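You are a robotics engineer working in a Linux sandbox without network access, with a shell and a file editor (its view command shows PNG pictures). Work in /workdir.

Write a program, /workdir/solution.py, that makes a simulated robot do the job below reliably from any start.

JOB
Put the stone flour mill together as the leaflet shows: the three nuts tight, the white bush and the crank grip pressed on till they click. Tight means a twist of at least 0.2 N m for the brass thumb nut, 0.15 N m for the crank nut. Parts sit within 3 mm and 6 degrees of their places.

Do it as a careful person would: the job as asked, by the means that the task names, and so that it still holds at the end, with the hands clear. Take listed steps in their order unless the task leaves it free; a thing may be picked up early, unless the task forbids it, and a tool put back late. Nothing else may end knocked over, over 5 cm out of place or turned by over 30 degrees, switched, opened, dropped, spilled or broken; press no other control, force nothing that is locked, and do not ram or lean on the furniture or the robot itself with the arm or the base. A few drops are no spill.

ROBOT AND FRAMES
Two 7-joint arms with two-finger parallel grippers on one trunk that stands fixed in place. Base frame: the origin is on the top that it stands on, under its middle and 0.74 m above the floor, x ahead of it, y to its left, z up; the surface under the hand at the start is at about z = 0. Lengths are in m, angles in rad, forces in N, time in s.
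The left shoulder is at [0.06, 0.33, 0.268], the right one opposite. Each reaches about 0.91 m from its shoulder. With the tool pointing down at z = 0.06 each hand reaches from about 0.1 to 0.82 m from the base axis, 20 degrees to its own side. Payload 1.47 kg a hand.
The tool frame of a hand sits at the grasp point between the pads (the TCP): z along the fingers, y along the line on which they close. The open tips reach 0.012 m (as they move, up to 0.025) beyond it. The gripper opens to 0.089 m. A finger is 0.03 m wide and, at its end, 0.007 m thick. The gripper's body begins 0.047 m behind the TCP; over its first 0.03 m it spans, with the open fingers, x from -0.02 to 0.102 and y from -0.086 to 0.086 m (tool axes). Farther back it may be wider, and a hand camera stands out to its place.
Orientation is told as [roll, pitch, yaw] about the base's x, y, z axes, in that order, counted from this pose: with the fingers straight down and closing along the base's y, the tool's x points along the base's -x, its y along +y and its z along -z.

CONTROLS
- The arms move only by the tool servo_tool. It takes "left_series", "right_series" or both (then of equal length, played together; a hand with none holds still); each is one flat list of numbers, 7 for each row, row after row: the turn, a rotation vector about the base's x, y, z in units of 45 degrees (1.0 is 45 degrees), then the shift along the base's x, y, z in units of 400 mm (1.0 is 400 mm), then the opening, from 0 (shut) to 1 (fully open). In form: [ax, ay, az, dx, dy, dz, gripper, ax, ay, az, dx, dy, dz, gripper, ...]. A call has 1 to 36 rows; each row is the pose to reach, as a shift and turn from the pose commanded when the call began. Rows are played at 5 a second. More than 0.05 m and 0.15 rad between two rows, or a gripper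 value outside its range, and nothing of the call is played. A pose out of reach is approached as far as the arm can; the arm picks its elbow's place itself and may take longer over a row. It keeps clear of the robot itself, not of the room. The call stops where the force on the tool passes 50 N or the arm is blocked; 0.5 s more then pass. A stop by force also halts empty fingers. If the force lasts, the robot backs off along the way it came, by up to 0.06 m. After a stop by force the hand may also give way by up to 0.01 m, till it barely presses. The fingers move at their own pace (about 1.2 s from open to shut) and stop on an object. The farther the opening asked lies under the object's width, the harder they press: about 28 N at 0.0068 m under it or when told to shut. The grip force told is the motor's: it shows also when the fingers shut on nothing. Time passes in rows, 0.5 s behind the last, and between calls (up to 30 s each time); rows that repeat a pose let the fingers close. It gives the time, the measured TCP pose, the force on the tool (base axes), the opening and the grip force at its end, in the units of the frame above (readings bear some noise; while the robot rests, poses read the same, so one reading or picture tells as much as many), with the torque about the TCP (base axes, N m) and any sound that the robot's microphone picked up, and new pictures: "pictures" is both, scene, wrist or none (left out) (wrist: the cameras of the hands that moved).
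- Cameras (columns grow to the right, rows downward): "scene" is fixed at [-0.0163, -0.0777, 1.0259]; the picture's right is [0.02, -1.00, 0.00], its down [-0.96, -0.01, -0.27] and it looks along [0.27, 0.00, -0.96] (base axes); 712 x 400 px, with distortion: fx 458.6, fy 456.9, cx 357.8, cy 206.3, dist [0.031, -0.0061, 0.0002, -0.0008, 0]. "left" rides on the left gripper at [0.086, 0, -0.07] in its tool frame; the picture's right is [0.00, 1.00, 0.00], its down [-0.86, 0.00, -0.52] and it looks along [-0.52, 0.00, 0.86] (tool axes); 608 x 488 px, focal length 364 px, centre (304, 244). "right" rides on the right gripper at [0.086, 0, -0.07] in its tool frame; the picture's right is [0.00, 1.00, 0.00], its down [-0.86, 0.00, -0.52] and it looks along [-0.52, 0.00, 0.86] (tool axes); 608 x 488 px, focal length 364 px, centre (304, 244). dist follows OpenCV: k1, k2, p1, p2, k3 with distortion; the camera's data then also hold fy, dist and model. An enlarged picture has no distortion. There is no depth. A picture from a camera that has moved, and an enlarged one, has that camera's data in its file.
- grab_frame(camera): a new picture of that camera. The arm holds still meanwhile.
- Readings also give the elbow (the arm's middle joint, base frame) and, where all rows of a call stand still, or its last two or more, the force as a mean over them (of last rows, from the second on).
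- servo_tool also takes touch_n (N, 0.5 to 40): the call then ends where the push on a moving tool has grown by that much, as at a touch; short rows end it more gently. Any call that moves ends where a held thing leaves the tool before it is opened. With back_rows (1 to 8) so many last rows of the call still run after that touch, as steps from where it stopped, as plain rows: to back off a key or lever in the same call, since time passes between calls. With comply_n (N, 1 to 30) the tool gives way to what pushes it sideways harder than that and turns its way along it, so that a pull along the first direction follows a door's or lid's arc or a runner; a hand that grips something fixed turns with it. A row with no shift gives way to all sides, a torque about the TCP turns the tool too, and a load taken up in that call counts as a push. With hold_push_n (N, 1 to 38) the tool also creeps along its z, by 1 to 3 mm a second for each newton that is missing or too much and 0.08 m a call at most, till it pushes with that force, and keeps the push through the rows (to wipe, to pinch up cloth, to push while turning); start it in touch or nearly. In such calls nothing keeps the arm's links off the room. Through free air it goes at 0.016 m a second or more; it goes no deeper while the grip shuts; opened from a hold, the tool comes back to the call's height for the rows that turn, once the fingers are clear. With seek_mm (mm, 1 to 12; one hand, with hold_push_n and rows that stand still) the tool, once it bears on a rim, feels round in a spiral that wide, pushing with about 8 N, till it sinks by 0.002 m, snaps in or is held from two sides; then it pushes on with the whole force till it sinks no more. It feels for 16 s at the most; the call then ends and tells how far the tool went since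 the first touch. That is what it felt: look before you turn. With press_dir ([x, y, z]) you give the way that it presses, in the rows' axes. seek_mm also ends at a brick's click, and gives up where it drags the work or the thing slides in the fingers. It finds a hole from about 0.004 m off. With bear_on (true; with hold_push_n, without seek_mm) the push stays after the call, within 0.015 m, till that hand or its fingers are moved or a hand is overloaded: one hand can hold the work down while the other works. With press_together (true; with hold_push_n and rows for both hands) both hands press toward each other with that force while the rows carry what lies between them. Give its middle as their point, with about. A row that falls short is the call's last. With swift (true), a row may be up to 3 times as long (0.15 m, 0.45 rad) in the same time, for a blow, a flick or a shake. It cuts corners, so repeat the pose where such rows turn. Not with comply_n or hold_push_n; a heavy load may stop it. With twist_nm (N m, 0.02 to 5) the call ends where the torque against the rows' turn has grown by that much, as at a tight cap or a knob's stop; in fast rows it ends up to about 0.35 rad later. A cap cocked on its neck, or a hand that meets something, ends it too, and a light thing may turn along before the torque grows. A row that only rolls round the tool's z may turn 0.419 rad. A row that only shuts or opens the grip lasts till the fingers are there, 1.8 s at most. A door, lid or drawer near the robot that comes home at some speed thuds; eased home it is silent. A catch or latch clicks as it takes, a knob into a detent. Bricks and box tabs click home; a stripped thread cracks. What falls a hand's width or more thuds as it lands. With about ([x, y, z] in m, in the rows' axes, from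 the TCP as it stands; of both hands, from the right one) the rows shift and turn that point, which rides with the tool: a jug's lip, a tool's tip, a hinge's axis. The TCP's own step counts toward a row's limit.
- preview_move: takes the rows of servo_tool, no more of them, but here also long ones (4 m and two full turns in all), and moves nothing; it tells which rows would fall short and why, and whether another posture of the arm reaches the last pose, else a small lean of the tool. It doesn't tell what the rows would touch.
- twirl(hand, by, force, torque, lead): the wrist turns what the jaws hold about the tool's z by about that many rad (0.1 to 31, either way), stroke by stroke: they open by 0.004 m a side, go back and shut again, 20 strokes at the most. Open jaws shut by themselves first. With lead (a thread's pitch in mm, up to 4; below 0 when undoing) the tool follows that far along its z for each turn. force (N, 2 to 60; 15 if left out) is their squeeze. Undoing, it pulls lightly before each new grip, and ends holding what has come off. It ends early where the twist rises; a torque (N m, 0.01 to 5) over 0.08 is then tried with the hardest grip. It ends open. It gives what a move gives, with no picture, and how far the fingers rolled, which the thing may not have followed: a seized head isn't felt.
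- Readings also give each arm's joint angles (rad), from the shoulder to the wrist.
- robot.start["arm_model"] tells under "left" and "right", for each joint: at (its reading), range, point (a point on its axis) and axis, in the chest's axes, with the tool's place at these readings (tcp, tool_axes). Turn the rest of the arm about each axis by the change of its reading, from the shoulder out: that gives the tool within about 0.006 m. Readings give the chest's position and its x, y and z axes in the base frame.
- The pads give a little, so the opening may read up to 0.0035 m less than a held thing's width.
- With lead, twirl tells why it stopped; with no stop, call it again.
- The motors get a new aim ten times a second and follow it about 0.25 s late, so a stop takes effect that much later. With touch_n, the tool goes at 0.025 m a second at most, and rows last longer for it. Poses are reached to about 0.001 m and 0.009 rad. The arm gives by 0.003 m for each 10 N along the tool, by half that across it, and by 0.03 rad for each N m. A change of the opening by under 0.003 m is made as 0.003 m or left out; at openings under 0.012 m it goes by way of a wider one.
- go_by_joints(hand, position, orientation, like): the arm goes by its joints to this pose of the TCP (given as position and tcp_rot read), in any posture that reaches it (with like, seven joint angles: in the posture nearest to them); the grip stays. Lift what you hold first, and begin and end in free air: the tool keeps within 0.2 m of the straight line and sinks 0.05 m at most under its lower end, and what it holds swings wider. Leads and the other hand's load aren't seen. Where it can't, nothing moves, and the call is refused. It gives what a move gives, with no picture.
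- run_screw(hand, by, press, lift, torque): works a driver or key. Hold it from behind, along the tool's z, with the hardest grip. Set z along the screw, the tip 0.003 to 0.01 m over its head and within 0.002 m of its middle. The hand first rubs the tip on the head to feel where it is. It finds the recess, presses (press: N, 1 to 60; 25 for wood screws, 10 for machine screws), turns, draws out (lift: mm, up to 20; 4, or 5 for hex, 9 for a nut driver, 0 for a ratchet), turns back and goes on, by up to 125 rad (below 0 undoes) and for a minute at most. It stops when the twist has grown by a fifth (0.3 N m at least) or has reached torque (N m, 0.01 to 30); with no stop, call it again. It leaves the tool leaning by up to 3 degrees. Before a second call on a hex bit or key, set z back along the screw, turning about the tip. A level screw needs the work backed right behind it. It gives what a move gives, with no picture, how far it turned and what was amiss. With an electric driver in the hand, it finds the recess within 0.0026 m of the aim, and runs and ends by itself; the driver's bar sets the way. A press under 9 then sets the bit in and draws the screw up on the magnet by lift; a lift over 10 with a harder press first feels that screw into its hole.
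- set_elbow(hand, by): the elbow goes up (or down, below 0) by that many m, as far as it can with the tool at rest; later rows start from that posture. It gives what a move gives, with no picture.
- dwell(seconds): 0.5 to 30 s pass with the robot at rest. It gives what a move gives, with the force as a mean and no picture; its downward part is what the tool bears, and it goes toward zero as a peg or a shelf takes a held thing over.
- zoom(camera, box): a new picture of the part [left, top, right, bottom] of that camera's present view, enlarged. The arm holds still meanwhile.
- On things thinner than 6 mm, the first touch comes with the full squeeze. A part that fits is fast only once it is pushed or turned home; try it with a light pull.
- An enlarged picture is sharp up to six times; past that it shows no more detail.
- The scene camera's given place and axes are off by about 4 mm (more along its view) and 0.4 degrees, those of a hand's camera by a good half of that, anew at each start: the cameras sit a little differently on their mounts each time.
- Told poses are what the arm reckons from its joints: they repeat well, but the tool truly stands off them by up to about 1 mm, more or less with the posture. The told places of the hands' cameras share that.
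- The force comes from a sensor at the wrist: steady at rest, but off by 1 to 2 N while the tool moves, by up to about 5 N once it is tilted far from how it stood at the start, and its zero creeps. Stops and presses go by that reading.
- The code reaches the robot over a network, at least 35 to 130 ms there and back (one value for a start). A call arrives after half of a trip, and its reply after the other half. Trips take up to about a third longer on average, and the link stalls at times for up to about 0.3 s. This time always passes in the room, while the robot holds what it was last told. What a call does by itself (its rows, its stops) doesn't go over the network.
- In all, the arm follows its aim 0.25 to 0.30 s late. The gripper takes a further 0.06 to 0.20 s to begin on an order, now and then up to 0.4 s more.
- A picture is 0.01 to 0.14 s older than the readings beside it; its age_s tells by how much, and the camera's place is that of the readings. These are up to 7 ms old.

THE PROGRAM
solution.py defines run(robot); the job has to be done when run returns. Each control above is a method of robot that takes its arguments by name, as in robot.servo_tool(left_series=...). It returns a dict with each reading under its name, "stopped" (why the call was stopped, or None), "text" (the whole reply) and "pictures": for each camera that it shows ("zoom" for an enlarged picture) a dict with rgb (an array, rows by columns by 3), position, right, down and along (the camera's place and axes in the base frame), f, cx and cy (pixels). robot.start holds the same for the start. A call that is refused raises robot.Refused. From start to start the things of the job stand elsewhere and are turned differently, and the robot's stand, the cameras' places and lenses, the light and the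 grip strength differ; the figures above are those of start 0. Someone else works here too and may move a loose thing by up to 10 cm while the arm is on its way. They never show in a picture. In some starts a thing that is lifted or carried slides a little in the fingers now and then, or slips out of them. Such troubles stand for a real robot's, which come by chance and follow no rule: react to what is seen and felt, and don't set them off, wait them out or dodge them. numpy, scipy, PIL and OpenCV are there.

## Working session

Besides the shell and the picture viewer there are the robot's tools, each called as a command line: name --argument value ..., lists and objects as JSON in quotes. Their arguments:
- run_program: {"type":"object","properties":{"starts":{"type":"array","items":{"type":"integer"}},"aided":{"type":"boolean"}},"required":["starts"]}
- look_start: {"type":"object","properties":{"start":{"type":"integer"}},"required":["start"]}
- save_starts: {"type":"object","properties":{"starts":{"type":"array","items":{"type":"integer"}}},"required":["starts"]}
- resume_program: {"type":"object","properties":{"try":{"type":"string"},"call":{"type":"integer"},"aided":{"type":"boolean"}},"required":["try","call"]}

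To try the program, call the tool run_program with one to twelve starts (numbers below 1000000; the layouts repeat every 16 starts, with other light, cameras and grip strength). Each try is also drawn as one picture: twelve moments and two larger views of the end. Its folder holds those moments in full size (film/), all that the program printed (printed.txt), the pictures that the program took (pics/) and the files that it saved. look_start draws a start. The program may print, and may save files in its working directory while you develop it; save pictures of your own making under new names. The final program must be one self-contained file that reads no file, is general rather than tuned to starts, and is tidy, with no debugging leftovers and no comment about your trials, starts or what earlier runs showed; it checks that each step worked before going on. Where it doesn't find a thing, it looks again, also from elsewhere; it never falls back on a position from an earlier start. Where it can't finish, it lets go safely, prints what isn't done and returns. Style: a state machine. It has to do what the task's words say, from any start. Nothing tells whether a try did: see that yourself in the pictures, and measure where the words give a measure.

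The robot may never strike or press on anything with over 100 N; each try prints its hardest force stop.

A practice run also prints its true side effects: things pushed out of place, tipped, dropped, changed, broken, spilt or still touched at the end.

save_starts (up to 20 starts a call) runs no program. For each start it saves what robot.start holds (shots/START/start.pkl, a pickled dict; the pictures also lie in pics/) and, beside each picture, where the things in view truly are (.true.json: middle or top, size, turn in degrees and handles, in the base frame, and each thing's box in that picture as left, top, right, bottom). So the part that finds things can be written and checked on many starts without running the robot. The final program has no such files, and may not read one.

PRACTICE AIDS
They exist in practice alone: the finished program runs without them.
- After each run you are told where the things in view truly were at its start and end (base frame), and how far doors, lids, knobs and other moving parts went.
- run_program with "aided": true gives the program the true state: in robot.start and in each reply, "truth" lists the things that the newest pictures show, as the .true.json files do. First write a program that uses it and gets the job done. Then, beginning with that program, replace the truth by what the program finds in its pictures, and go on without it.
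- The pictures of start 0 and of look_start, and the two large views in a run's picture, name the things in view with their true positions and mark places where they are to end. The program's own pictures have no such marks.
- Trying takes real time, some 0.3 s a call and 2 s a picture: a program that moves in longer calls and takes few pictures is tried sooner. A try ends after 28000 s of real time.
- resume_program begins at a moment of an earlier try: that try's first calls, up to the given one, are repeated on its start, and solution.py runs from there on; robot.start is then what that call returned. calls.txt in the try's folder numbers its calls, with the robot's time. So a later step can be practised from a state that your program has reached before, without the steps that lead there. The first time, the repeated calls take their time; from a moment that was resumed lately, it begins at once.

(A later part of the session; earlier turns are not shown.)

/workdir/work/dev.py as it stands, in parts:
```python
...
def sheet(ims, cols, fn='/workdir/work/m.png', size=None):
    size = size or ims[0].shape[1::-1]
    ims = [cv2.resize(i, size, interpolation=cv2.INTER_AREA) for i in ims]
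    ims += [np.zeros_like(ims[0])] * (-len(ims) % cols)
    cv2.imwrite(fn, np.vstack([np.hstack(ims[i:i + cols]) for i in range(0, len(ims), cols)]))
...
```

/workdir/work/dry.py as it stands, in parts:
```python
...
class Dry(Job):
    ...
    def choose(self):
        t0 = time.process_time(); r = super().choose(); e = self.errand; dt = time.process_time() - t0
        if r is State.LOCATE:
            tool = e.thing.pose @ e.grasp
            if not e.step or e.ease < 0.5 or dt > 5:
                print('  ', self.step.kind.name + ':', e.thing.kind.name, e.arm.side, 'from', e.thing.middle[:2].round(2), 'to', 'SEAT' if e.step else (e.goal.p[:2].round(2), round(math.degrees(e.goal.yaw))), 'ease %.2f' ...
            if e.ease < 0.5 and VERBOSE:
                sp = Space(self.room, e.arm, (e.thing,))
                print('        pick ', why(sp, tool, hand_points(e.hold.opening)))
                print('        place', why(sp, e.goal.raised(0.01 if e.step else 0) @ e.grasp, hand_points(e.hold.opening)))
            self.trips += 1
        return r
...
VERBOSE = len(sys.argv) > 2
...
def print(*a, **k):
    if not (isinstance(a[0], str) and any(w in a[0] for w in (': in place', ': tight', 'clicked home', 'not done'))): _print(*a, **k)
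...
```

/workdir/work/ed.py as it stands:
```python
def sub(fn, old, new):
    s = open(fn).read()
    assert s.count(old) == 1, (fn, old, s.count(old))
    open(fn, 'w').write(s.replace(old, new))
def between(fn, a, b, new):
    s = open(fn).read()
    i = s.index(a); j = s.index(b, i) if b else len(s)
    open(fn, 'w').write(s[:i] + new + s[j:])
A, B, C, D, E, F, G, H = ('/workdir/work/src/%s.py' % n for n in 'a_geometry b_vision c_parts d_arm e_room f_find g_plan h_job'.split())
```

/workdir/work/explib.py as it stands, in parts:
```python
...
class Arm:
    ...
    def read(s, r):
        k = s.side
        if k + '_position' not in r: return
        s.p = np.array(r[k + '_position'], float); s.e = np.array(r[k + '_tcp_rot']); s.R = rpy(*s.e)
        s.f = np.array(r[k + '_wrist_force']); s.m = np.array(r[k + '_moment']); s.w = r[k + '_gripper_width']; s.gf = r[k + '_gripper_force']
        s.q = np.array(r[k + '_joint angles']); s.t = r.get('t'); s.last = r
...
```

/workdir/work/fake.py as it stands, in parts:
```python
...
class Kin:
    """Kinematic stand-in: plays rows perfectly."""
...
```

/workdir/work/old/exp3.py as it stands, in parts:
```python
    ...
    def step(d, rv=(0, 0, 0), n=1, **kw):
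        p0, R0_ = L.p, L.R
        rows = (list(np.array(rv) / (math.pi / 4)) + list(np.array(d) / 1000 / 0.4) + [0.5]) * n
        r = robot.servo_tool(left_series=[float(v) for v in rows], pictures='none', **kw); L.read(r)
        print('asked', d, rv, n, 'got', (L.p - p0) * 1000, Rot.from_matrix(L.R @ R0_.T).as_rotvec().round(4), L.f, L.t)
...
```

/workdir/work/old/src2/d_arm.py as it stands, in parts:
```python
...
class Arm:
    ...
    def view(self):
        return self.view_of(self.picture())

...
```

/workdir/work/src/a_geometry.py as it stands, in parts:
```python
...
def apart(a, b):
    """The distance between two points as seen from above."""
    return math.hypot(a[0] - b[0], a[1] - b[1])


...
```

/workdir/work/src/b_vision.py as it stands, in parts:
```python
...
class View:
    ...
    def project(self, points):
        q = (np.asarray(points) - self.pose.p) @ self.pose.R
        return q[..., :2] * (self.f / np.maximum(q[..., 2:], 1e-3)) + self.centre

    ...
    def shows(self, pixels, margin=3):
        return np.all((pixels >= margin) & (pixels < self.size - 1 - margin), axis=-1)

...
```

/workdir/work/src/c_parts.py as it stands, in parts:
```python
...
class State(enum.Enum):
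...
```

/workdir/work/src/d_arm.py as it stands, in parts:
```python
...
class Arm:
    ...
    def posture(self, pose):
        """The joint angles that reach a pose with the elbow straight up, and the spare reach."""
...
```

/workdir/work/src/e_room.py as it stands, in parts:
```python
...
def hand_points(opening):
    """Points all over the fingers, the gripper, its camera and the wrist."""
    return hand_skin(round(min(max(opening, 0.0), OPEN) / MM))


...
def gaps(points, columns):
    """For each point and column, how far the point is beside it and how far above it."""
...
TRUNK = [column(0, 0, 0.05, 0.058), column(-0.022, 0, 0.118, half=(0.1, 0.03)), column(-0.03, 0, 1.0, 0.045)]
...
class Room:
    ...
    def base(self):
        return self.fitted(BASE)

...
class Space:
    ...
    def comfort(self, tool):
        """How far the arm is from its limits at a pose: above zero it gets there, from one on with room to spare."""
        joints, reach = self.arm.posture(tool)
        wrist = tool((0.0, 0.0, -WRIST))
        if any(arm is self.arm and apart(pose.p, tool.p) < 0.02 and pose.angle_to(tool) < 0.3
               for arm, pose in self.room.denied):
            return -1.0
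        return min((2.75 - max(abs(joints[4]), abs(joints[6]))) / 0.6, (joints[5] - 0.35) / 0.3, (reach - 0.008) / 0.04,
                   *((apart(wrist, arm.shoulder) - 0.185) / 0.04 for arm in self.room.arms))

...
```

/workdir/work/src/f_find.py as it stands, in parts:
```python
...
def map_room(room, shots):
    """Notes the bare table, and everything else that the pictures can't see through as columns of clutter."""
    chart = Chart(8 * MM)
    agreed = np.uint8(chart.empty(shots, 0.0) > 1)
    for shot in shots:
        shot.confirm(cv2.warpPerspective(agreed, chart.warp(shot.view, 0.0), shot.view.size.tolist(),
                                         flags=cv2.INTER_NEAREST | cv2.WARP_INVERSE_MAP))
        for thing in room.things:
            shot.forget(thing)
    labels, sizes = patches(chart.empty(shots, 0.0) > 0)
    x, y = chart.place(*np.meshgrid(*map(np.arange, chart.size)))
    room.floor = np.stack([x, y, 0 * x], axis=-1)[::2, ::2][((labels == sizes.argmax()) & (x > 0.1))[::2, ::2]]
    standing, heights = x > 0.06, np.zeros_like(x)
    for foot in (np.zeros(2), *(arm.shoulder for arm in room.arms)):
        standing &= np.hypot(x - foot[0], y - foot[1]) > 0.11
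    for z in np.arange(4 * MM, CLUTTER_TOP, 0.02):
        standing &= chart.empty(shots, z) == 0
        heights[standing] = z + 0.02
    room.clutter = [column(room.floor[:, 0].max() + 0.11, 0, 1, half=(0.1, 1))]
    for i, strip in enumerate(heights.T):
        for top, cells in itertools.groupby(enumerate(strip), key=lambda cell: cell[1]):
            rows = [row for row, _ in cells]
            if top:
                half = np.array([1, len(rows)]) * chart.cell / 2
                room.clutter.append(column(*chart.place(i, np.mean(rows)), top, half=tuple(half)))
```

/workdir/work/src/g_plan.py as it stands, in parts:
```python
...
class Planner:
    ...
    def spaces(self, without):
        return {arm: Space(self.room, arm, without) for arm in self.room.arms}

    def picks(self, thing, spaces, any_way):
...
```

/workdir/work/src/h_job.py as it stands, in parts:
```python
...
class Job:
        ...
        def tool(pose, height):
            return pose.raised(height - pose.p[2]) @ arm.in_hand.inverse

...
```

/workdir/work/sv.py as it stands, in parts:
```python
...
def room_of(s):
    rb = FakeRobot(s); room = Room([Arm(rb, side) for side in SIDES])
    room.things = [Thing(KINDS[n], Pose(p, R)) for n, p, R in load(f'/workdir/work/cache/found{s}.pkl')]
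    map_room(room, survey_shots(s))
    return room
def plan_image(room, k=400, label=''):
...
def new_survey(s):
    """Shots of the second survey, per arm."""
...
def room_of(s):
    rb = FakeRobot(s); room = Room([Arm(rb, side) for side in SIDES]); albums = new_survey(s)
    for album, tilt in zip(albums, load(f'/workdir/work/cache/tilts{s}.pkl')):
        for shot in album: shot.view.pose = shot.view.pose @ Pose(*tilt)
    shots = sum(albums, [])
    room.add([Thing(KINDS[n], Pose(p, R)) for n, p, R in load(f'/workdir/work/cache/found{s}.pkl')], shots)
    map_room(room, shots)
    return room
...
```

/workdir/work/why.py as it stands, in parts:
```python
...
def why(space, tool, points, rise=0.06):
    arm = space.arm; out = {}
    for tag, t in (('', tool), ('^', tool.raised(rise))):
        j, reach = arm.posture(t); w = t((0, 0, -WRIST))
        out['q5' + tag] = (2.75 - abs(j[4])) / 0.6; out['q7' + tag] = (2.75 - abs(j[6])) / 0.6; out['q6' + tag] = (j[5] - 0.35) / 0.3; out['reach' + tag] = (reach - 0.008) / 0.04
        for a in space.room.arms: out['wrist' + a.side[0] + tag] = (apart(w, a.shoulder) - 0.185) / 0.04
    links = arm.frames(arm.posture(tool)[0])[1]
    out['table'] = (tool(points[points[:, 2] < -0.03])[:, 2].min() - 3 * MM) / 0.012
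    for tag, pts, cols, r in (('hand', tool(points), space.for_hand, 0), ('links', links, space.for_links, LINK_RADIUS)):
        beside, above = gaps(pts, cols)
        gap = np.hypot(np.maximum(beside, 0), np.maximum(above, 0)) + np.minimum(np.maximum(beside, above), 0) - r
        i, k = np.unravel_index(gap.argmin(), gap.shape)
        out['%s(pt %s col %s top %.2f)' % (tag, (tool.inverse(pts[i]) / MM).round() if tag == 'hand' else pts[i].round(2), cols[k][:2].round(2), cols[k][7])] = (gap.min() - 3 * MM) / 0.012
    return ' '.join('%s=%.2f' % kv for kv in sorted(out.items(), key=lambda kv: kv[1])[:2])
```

```bash
cd /workdir/work; python3 - <<'EOF'
from ed import *
sub(E, """        return min((2.75 - max(abs(joints[4]), abs(joints[6]))) / 0.6, (joints[5] - 0.35) / 0.3, (reach - 0.008) / 0.04,
                   *((apart(wrist, arm.shoulder) - 0.185) / 0.04 for arm in self.room.arms))""",
"""        return min((2.75 - max(abs(joints[4]), abs(joints[6]))) / 0.6, (3.15 - joints[3]) / 0.1, (reach - 0.008) / 0.04,
                   (joints[5] - 0.05 - 0.3 * min(abs(joints[4]), 1)) / 0.15,
                   *((apart(wrist, arm.shoulder) - 0.185) / 0.04 for arm in self.room.arms))""")
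s = open('why.py').read().replace("out['q6' + tag] = (j[5] - 0.35) / 0.3;", "out['q6' + tag] = (j[5] - 0.05 - 0.3 * min(abs(j[4]), 1)) / 0.15; out['q4' + tag] = (3.15 - j[3]) / 0.1;")
open('why.py', 'w').write(s)
s = open('dry.py').read()
s = s.replace("        if r is State.LOCATE:\n", """        if r is State.SURVEY and VERBOSE:
            for thing in [t for t in self.room.loose if t.kind is self.step.kind]:
                sp = self.planner.spaces((thing,)); print('   thing at', thing.middle, 'axis', thing.pose.R[:, 2], 'base', self.room.base.pose.p)
                for p in self.planner.picks(thing, sp, True)[:8]:
                    t = thing.pose @ p.grasp
                    print('     ', p.arm.side, 'lean %.2f ease %.2f' % (math.pi - t.lean, p.ease), why(sp[p.arm], t, hand_points(p.hold.opening)))
        if r is State.LOCATE:
""")
open('dry.py', 'w').write(s)
EOF
python3 dry.py 1,2,3 v > a.txt & python3 dry.py 5,7,8 v > b.txt; wait; cat a.txt b.txt
```

```text
layout 1
   drawer: brass nut right from [0.26 0.04] to (array([0.3 , 0.15]), 0) ease 1.16 w 25 lean 0.00 cpu 0
   bed stone: bed stone left from [0.05 0.16] to (array([0.14, 0.12]), 150) ease 0.60 w 48 lean 0.40 cpu 0
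   NO ROUTE left [0.359 0.025 0.129] -> [0.049 0.16  0.071] load None comfort -1.00 locate
bed stone: could not look at a part from close by: the left hand did not get there
   bed stone: bed stone right from [0.05 0.16] to (array([0.14, 0.12]), 0) ease 0.51 w 48 lean 0.40 cpu 0
   runner stone: runner stone left from [0.58 0.12] to (array([0.58, 0.14]), 0) ease 1.15 w 48 lean 0.40 cpu 1
   pillar: pillar left from [ 0.49 -0.04] to SEAT ease 0.27 w 18 lean 0.00 cpu 0
        pick  hand(pt [ -56.  -25. -105.] col [ 0.56 -0.09] top 0.16)=0.24 q7^=0.53
        place hand(pt [  0. -17.  13.] col [0.36 0.08] top 0.12)=0.92 q7=3.23
   bridge: bridge left from [0.26 0.35] to (array([0.28, 0.3 ]), -30) ease 1.17 w 59 lean 0.20 cpu 0
   brass nut: brass nut right from [ 0.06 -0.14] to (array([ 0.12, -0.1 ]), -60) ease 1.13 w 25 lean 0.40 cpu 0
crank grip: found no way to bring it
   thing at [0.544 0.302 0.012] axis [-0.919  0.392  0.048] base [ 0.359  0.025 -0.   ]
      left lean 0.90 ease -0.21 q7=-0.21 q7^=0.10
      left lean 1.05 ease -0.40 q7=-0.40 q7^=-0.16
      left lean 0.60 ease -1.08 q6^=-1.08 q6=-1.04
      right lean 0.60 ease -1.56 reach=-1.56 reach^=-1.54
      right lean 0.90 ease -1.64 reach=-1.64 reach^=-1.53
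      right lean 1.05 ease -1.78 reach=-1.78 reach^=-1.60
   RESURVEY
   => finished False trips 24 sim 462 calls 292 cpu 12
layout 2
   pillar: pillar right from [ 0.14 -0.2 ] to (array([ 0.23, -0.07]), 30) ease 1.11 w 18 lean 0.40 cpu 0
   pillar: pillar left from [ 0.13 -0.25] to (array([ 0.23, -0.09]), -30) ease 0.58 w 18 lean 0.40 cpu 0
   casing: casing left from [0.2  0.26] to (array([0.25, 0.22]), 0) ease 1.18 w 60 lean 0.40 cpu 0
   brass nut: brass nut left from [ 0.51 -0.3 ] to (array([ 0.41, -0.1 ]), 60) ease 0.35 w 25 lean 0.40 cpu 1
        pick  hand(pt [-15.  28.  24.] col [ 0.55 -0.28] top 0.02)=0.32 q7^=0.39
        place q7^=2.52 q7=2.66
   washer: washer left from [0.2  0.43] to (array([0.25, 0.3 ]), -30) ease 1.13 w 21 lean 0.40 cpu 1
   washer: washer right from [0.25 0.3 ] to SEAT ease 0.28 w 21 lean 0.00 cpu 0
        pick  wristl=0.15 wristl^=0.15
        place hand(pt [-0. 19. 24.] col [0.3  0.04] top 0.18)=0.89 reach^=4.02
crank grip: found no way to bring it
   thing at [0.586 0.152 0.012] axis [-0.124 -0.991  0.048] base [ 0.324  0.064 -0.   ]
      right lean 0.90 ease -0.58 hand(pt [   5.   50. -100.] col [ 0.62 -0.11] top 0.28)=-0.58 q7=0.96
      right lean 1.05 ease -0.58 hand(pt [ -5.  50. -79.] col [ 0.62 -0.11] top 0.28)=-0.58 links(pt [ 0.51 -0.05  0.19] col [ 0.57 -0.06] top 0.16)=0.51
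      right lean 0.60 ease -0.58 hand(pt [ 92.  17. -90.] col [0.55 0.01] top 0.06)=-0.58 q6=1.22
      left lean 0.90 ease -0.58 hand(pt [   5.   50. -100.] col [ 0.62 -0.11] top 0.28)=-0.58 q7=0.51
      left lean 1.05 ease -0.58 hand(pt [ -5.  50. -79.] col [ 0.62 -0.11] top 0.28)=-0.58 links(pt [ 0.51 -0.05  0.2 ] col [ 0.58 -0.06] top 0.20)=0.16
      left lean 0.60 ease -0.58 hand(pt [ 92.  17. -90.] col [0.55 0.01] top 0.06)=-0.58 table=1.49
   RESURVEY
   => finished False trips 23 sim 460 calls 283 cpu 12
layout 3
      ?? limit right [ 0.44  -0.302  0.32 ] [ 0.072 -0.333  0.     2.115 -0.     1.362 -3.07 ] 0.21644107807081092
   cork pad: base left from [ 0.35 -0.08] to (array([ 0.31, -0.08]), 138) ease 1.21 w 8 lean 0.00 cpu 3
   cork pad: cork pad right from [0.16 0.27] to (array([0.25, 0.22]), 0) ease 0.65 w 47 lean 0.40 cpu 1
   drawer: casing right from [0.42 0.08] to (array([0.31, 0.15]), 0) ease 1.23 w 60 lean 0.00 cpu 0
shaft: found no way to bring it
   thing at [ 0.477 -0.044  0.063] axis [-0. -0.  1.] base [ 0.313 -0.084 -0.   ]
      left lean 0.00 ease -0.01 hand(pt [ 15. -15.  14.] col [ 0.46 -0.04] top 0.10)=-0.52 q7=-0.01
      right lean 0.00 ease -0.03 hand(pt [  0.   6. -44.] col [ 0.47 -0.04] top 0.16)=-0.50 q7=-0.03
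      left lean 0.20 ease -0.09 hand(pt [ 10.   6. -44.] col [ 0.47 -0.04] top 0.16)=-0.33 q7=-0.09
      left lean 0.20 ease -0.11 hand(pt [  8. -15.  25.] col [ 0.46 -0.04] top 0.10)=-0.57 q7=-0.11
      left lean 0.00 ease -0.31 hand(pt [  0.  -6. -33.] col [ 0.48 -0.04] top 0.14)=-0.31 reach^=3.23
      left lean 0.00 ease -0.36 hand(pt [ -5.  -6. -47.] col [ 0.47 -0.04] top 0.16)=-0.36 reach^=3.23
      left lean 0.00 ease -0.36 hand(pt [  5.   6. -47.] col [ 0.47 -0.04] top 0.16)=-0.36 q7^=0.01
      right lean 0.20 ease -0.09 hand(pt [ 19.   6. -61.] col [ 0.46 -0.04] top 0.22)=-0.51 q7=-0.09
   RESURVEY
   => finished False trips 15 sim 279 calls 172 cpu 11
layout 5
   cork pad: base right from [0.22 0.07] to (array([0.24, 0.07]), 178) ease 1.24 w 8 lean 0.00 cpu 1
   spring: spring right from [0.07 0.22] to (array([0.1 , 0.14]), 60) ease 0.30 w 14 lean 0.40 cpu 0
        pick  wristl=0.27 wristl^=0.27
        place wristl=0.81 wristl^=0.81
   spring: spring right from [0.1  0.14] to SEAT ease 0.42 w 14 lean 0.00 cpu 0
        pick  wristl=0.34 wristl^=0.34
        place hand(pt [  0. -15.  19.] col [0.24 0.07] top 0.08)=0.68 q7=3.03
   runner stone: runner stone right from [0.2  0.33] to (array([0.26, 0.25]), 0) ease 1.11 w 48 lean 0.40 cpu 1
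   pillar: pillar right from [0.11 0.01] to (array([ 0.14, -0.02]), 0) ease 0.21 w 18 lean 0.20 cpu 1
        pick  hand(pt [-15. -17.  24.] col [-0.02  0.  ] top 0.12)=0.10 q7^=2.66
        place hand(pt [-56. -25. -78.] col [-0.02  0.  ] top 0.12)=2.17 q7^=2.82
   brass nut: brass nut right from [ 0.19 -0.22] to (array([ 0.22, -0.07]), 0) ease 1.11 w 25 lean 0.40 cpu 0
   lid: lid left from [ 0.12 -0.22] to (array([ 0.15, -0.15]), -30) ease 1.07 w 59 lean 0.40 cpu 0
crank grip: found no way to bring it
   thing at [0.339 0.211 0.012] axis [-0.486 -0.873  0.048] base [ 0.241  0.074 -0.   ]
      left lean 0.90 ease -0.11 links(pt [0.23 0.08 0.24] col [0.24 0.07] top 0.21)=-2.37 hand(pt [ -56.   13. -118.] col [0.24 0.07] top 0.11)=-2.33
      left lean 1.05 ease -0.23 links(pt [0.22 0.05 0.21] col [0.24 0.07] top 0.21)=-3.22 hand(pt [ -38.  -10. -140.] col [0.24 0.07] top 0.11)=-2.71
      right lean 1.05 ease -0.60 hand(pt [ -38.  -10. -140.] col [0.24 0.07] top 0.11)=-2.71 links(pt [0.24 0.04 0.21] col [0.24 0.07] top 0.21)=-2.65
      right lean 0.90 ease -0.90 hand(pt [ -56.   13. -118.] col [0.24 0.07] top 0.11)=-2.33 links(pt [0.26 0.06 0.24] col [0.24 0.07] top 0.21)=-2.02
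      left lean 0.60 ease -2.52 hand(pt [ 103.   -6. -100.] col [0.24 0.07] top 0.11)=-2.52 links(pt [0.26 0.15 0.27] col [0.28 0.13] top 0.20)=1.04
      right lean 0.60 ease -2.52 hand(pt [ 103.   -6. -100.] col [0.24 0.07] top 0.11)=-2.52 q6=0.68
   RESURVEY
   => finished False trips 24 sim 456 calls 280 cpu 12
layout 7
      ?? limit right [ 0.409 -0.344  0.34 ] [-0.04  -0.437  0.     2.144 -0.001  1.44   3.102] 0.22348079038258056
   cork pad: cork pad right from [ 0.12 -0.01] to (array([0.12, 0.09]), -30) ease 0.86 w 47 lean 0.40 cpu 1
   drawer: casing left from [ 0.23 -0.05] to (array([ 0.25, -0.22]), 0) ease 1.03 w 60 lean 0.00 cpu 0
   drawer: drawer left from [ 0.08 -0.14] to SEAT ease 0.24 w 12 lean 0.00 cpu 0
        pick  links(pt [ 0.07 -0.02  0.28] col [-0.03  0.  ] top 1.00)=0.18 hand(pt [-56.   0. -78.] col [-0.02  0.  ] top 0.12)=0.33
        place hand(pt [15. 21. 14.] col [ 0.35 -0.07] top 0.05)=0.42 q7=3.02
   bed stone: bed stone left from [0.2  0.28] to (array([0.23, 0.22]), -30) ease 1.17 w 48 lean 0.40 cpu 0
   pillar: pillar right from [ 0.48 -0.14] to SEAT ease 0.36 w 18 lean 0.00 cpu 0
        pick  hand(pt [-56.  12. -78.] col [ 0.54 -0.14] top 0.14)=0.32 q7=0.51
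        place hand(pt [  0. -17.  13.] col [ 0.35 -0.13] top 0.12)=0.92 q7=3.19
   brass nut: brass nut left from [ 0.2  -0.31] to (array([ 0.25, -0.23]), 0) ease 1.17 w 25 lean 0.40 cpu 0
crank grip: found no way to bring it
   thing at [0.231 0.128 0.012] axis [-0.911  0.409  0.048] base [ 0.351 -0.072  0.   ]
      right lean 0.60 ease -1.01 wristl=-1.01 wristl^=-1.01
      left lean 0.60 ease -1.75 q4^=-1.75 wristl=-1.01
      right lean 0.90 ease -1.69 wristl=-1.69 wristl^=-1.69
      right lean 1.05 ease -1.77 links(pt [0.04 0.02 0.34] col [-0.03  0.  ] top 1.00)=-2.69 wristl=-1.77
      left lean 1.05 ease -2.15 q4^=-2.15 wristl=-1.77
      left lean 0.90 ease -2.50 q4^=-2.50 wristl=-1.69
   RESURVEY
   => finished False trips 22 sim 419 calls 267 cpu 10
layout 8
      ?? limit left [0.446 0.294 0.36 ] [ 0.093 -0.303  0.     1.975 -0.002  1.473 -3.048] 0.18351644224808922
   drawer: runner stone left from [0.26 0.17] to (array([0.34, 0.31]), 30) ease 1.11 w 48 lean 0.00 cpu 0
   drawer: drawer left from [ 0.14 -0.16] to SEAT ease 0.05 w 12 lean 0.00 cpu 0
        pick  wristr=0.18 wristr^=0.18
        place q7^=0.36 q7=0.36
   spring: spring right from [0.2  0.22] to (array([0.22, 0.22]), 0) ease 0.82 w 14 lean 0.20 cpu 0
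   spring: spring right from [0.22 0.22] to SEAT ease 0.33 w 14 lean 0.00 cpu 0
        pick  wristl=0.20 wristl^=0.20
        place hand(pt [  0. -15.  19.] col [0.37 0.17] top 0.08)=0.68 q7=2.04
   bed stone: bed stone right from [0.14 0.24] to (array([0.18, 0.15]), 0) ease 1.02 w 48 lean 0.40 cpu 1
   casing: casing left from [0.17 0.46] to (array([0.34, 0.31]), 0) ease 1.19 w 60 lean 0.40 cpu 1
   hopper: hopper left from [ 0.12 -0.  ] to SEAT ease 0.21 w 60 lean 0.00 cpu 0
        pick  hand(pt [-27.  39. -58.] col [-0.02  0.  ] top 0.12)=0.10 q7^=2.69
        place hand(pt [ 15. -45.  17.] col [0.36 0.23] top 0.12)=2.16 q7=2.89
crank grip: found no way to bring it
   thing at [0.265 0.308 0.012] axis [-0.512  0.858  0.048] base [ 0.366  0.173 -0.   ]
      left lean 0.90 ease -0.35 q7=-0.35 q4^=-0.05
      left lean 1.05 ease -0.59 q7=-0.59 q7^=-0.11
      left lean 0.60 ease -1.13 q4^=-1.13 q4=-0.60
      right lean 0.60 ease -1.89 hand(pt [  46.  -15. -272.] col [0.14 0.48] top 0.63)=-4.16 reach^=-1.89
      right lean 0.90 ease -3.33 links(pt [0.12 0.31 0.23] col [0.06 0.33] top 0.34)=-5.00 hand(pt [  15.  -46. -300.] col [0.18 0.54] top 0.63)=-4.49
      right lean 1.05 ease -4.02 links(pt [0.11 0.31 0.21] col [0.06 0.33] top 0.34)=-6.25 hand(pt [  46.   15. -244.] col [0.14 0.48] top 0.63)=-4.55
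   RESURVEY
   => finished False trips 22 sim 410 calls 261 cpu 10
```

```bash
cd /workdir/work; cat > t10.py <<'EOF'
from why import *
import sys
s = int(sys.argv[1]); at = np.array([float(sys.argv[2]), float(sys.argv[3]), 0.05])
room = room_of(s); im = plan_image(room, 1400, str(s))
u, v = int((0.85 - at[1]) * 1400), int((0.85 - at[0]) * 1400)
ims = [im[max(v - 244, 0):v + 244, u - 304:u + 304]]
shots = sorted((sh for sh in sum(new_survey(s), []) if sh.view.shows(sh.view.project(at))), key=lambda sh: np.linalg.norm(sh.view.pose.p - at))
for sh in shots[:5]:
    i = sh.view.rgb[:, :, ::-1].copy(); i[sh.bare > 0, 1] = i[sh.bare > 0, 1] * 0.8; ims.append(i)
sheet(ims, 3, size=(608, 488))
EOF
python3 t10.py 3 0.477 -0.044
```

```text
(no output)
```

View /workdir/work/m.png

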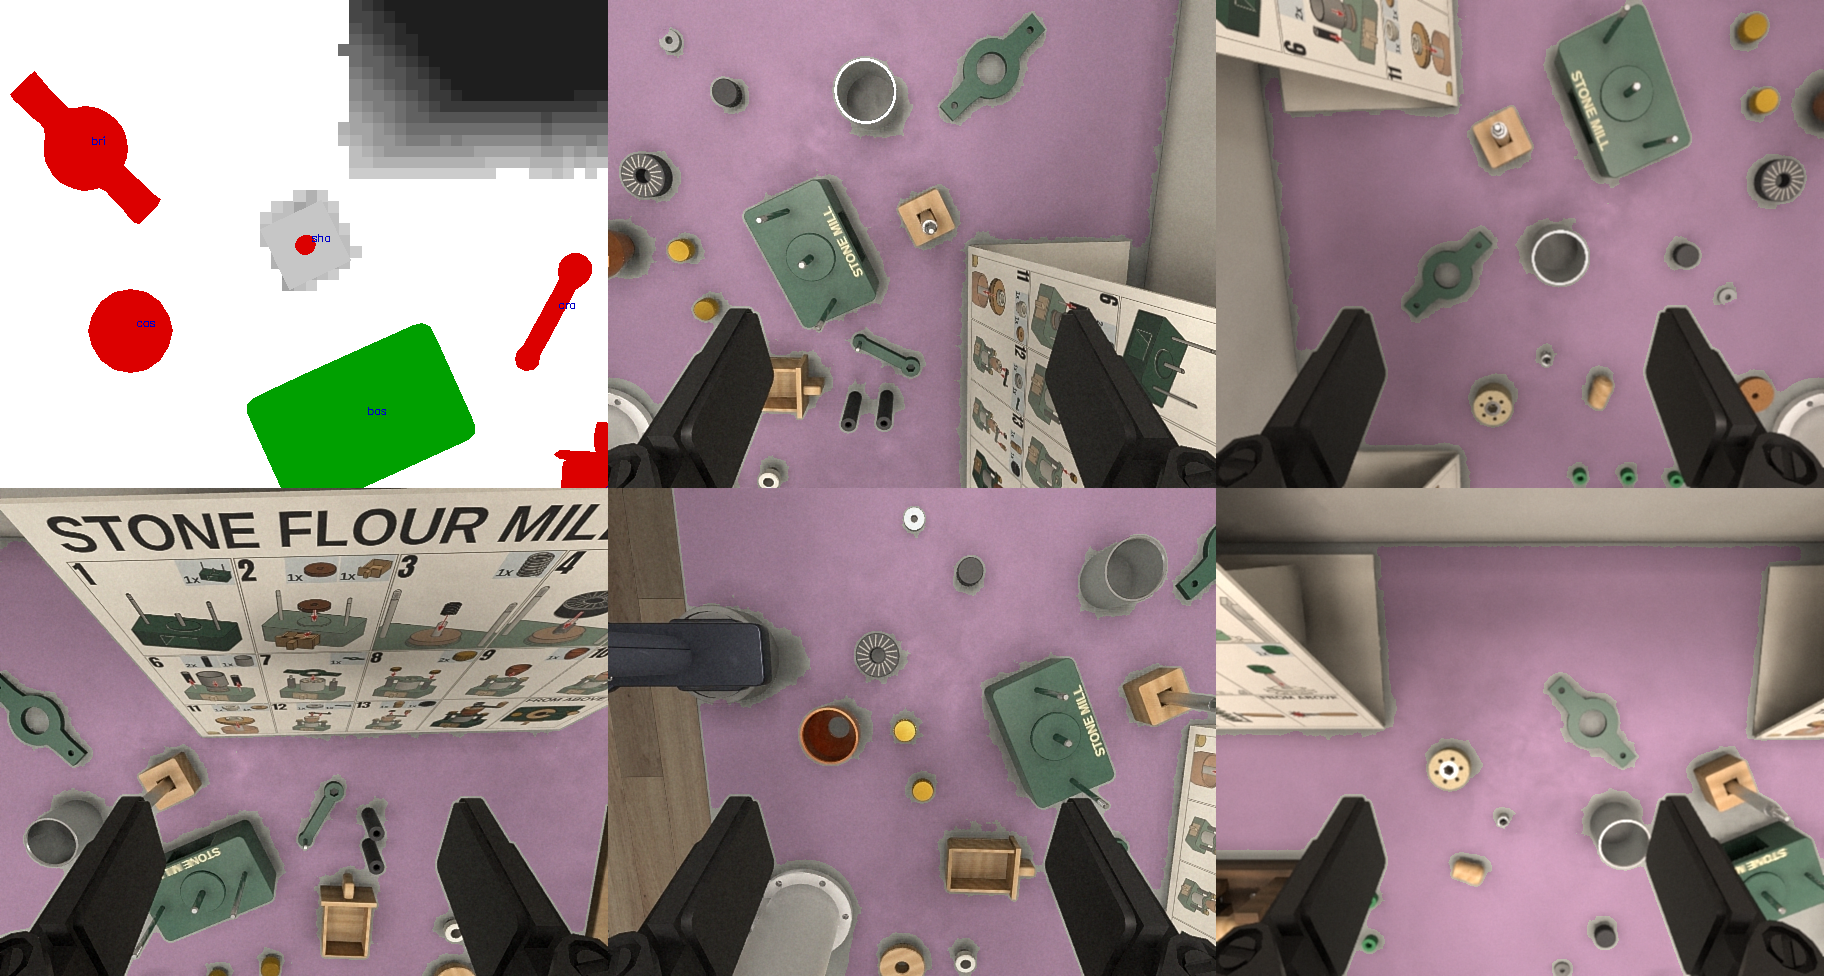

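```bash
cd /workdir/work; cp -r src old/src5; python3 - <<'EOF'
from ed import *
sub(F, """    standing, heights = x > 0.06, np.zeros_like(x)
""", """    known = [*room.holder, *(piece for thing in room.things for piece in thing.columns)] or TRUNK
    standing = gaps(np.column_stack([x.ravel(), y.ravel(), 0 * x.ravel()]), known)[0].min(axis=1).reshape(x.shape) > 0.012
    standing, heights = standing & (x > 0.06), np.zeros_like(x)
""")
EOF
rm cache/room*.pkl; grep -n "grip\b\|GRIP" src/*.py | head -30
```

```text
src/c_parts.py:115:GRIP = Kind("crank grip", grip_solids(), WOOD, [Hold(24.6, 20)])
src/c_parts.py:133:    SQUEEZE = "squeeze the grip home"
src/c_parts.py:169:    Step(GRIP, (*PIN, 184.2), 201.6, CRANK, push=2.5, fasten=State.SQUEEZE, proud=1.5),
src/f_find.py:116:    on_side, upside_down = turned((0.0, math.pi / 2 - 0.048 * (kind is GRIP), 0.0)), turned((0.0, math.pi, 0.0))
src/f_find.py:117:    attitudes = [np.eye(3)] if fallen or kind not in (GRIP, SHAFT) else []
src/f_find.py:118:    if kind is GRIP or (fallen and kind is not BASE and kind.height > 0.3 * (kind.high - kind.low)[1]):
src/f_find.py:120:    if fallen and kind in (DRAWER, RUNNER, NUT, HOPPER, LID, BUSH, CRANK_NUT, GRIP):
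src/h_job.py:312:        last = (tool(end, rest + (0.5 * MM if step.kind is GRIP else -4 * MM)), MM)
src/h_job.py:377:        own = [thing for thing in self.room.mill if thing.kind in (CRANK, GRIP, CRANK_NUT)]
src/h_job.py:447:        grip = self.room.done(self.step)
src/h_job.py:448:        width = grip.top - self.room.fitted(CRANK).pose.p[2]
src/h_job.py:450:        grip.fast = arm.clicked
src/h_job.py:452:        if not grip.fast:
src/h_job.py:454:        print("crank grip: clicked home")
src/h_job.py:460:        _, arm, tool = self.planner.over(nut.pose(hold.spot), hold, [nut, crank, room.fitted(GRIP)])
src/h_job.py:474:        for thing in (crank, room.fitted(GRIP)):
```

```bash
cd /workdir/work; ls /workdir/shots | tr '\n' ' '; cat > t11.py <<'EOF'
from why import *
for s in sorted(map(int, os.listdir('/workdir/shots'))):
    rb = Kin(s)
    print(s, *('%s %s drift %s' % (a.side[0], a.tool.p.round(2), (a.joints - a.posture(a.tool)[0]).round(1)) for a in rb.arms.values()))
EOF
python3 t11.py; grep -n "REFUSED\|short\|!!" /workdir/runs/027_start25/printed.txt | head; head -30 /workdir/runs/027_start25/calls.txt
```

```text
0 1 10 11 12 13 14 15 2 3 4 5 6 7 8 9 0 l [0.37 0.14 0.32] drift [ 0.2 -0.  -0.2 -0.  -0.1  0.   0.1] r [ 0.44 -0.15  0.29] drift [ 1.  -0.1 -0.9 -0.  -0.3  0.   0.2]
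1 l [0.38 0.27 0.31] drift [ 1.1 -0.3 -0.7 -0.  -0.5  0.2  0.6] r [ 0.38 -0.08  0.36] drift [ 0. -0. -0. -0. -0. -0.  0.]
2 l [0.37 0.13 0.37] drift [ 0.3 -0.  -0.2 -0.  -0.1  0.   0.1] r [ 0.35 -0.18  0.34] drift [ 0.6 -0.1 -0.4 -0.  -0.2  0.   0.2]
3 l [0.38 0.08 0.31] drift [ 0.1  0.  -0.1 -0.  -0.   0.   0. ] r [ 0.44 -0.3   0.26] drift [ 1.3 -0.4 -1.  -0.  -0.6  0.2  0.5]
4 l [0.37 0.14 0.34] drift [ 0.3 -0.  -0.2 -0.  -0.1  0.   0.1] r [ 0.43 -0.16  0.29] drift [ 1.  -0.1 -0.9 -0.  -0.3  0.   0.3]
5 l [0.37 0.13 0.33] drift [ 0.5 -0.  -0.4 -0.  -0.2  0.   0.2] r [ 0.44 -0.21  0.27] drift [ 1.4 -0.5 -1.1 -0.  -0.6  0.2  0.5]
6 l [0.46 0.   0.32] drift [-0.2  0.   0.2 -0.  -0.   0.   0. ] r [ 0.19 -0.71  0.27] drift [ 0.  0. -0. -0. -0. -0.  0.]
7 l [0.38 0.07 0.36] drift [ 0.1  0.  -0.1 -0.  -0.  -0.   0. ] r [ 0.41 -0.34  0.26] drift [ 1.3 -0.4 -0.9 -0.1 -0.7  0.3 -5.7]
8 l [0.45 0.29 0.26] drift [ 1.5 -0.7 -1.1 -0.1 -0.8  0.4  0.7] r [ 0.45 -0.09  0.27] drift [-0.1  0.   0.1 -0.   0.  -0.  -0. ]
9 l [0.49 0.35 0.26] drift [-1.4  1.3  2.  -0.1 -1.   0.5 -5.5] r [ 0.39 -0.06  0.32] drift [-0.1  0.   0.1 -0.   0.  -0.  -0. ]
10 l [0.37 0.12 0.33] drift [ 0.2 -0.  -0.2 -0.  -0.1  0.   0.1] r [ 0.44 -0.15  0.26] drift [ 1.  -0.1 -0.9 -0.  -0.2  0.   0.2]
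11 l [0.38 0.11 0.31] drift [ 0.2 -0.  -0.2 -0.  -0.1  0.   0. ] r [ 0.35 -0.17  0.35] drift [ 0.6 -0.1 -0.4 -0.  -0.2  0.   0.2]
12 l [0.38 0.1  0.3 ] drift [ 0.2 -0.  -0.2 -0.  -0.   0.   0. ] r [ 0.38 -0.26  0.34] drift [ 1.1 -0.3 -0.7 -0.  -0.5  0.1  0.5]
13 l [0.38 0.27 0.32] drift [ 1.1 -0.3 -0.7 -0.  -0.5  0.2  0.5] r [ 0.46 -0.05  0.26] drift [ 0.3  0.  -0.4 -0.   0.  -0.  -0. ]
14 l [0.46 0.07 0.26] drift [-0.1  0.   0.1 -0.   0.  -0.   0. ] r [ 0.37 -0.28  0.31] drift [ 1.1 -0.3 -0.7 -0.  -0.5  0.2  0.6]
15 l [0.37 0.12 0.35] drift [ 0.2 -0.  -0.2 -0.  -0.1  0.   0.1] r [ 0.4  -0.23  0.29] drift [ 1.  -0.2 -0.8 -0.  -0.4  0.1  0.4]
1 3.6 s go_by_joints
2 4.4 s servo_tool
3 5.4 s servo_tool
4 8.7 s go_by_joints
5 8.7 s grab_frame
6 12.5 s go_by_joints
7 12.5 s grab_frame
8 15.4 s go_by_joints
9 15.4 s grab_frame
10 17.2 s go_by_joints
11 17.3 s grab_frame
12 19.9 s go_by_joints
13 19.9 s grab_frame
14 21.5 s go_by_joints
15 21.6 s grab_frame
16 25.5 s go_by_joints
17 25.6 s grab_frame
18 28.3 s go_by_joints
19 28.3 s grab_frame
20 30.3 s go_by_joints
21 33.0 s go_by_joints
22 33.8 s servo_tool
23 36.0 s go_by_joints
24 36.0 s grab_frame
25 39.8 s go_by_joints
26 39.8 s grab_frame
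27 42.7 s go_by_joints
28 42.8 s grab_frame
29 44.4 s go_by_joints
30 44.5 s grab_frame
```

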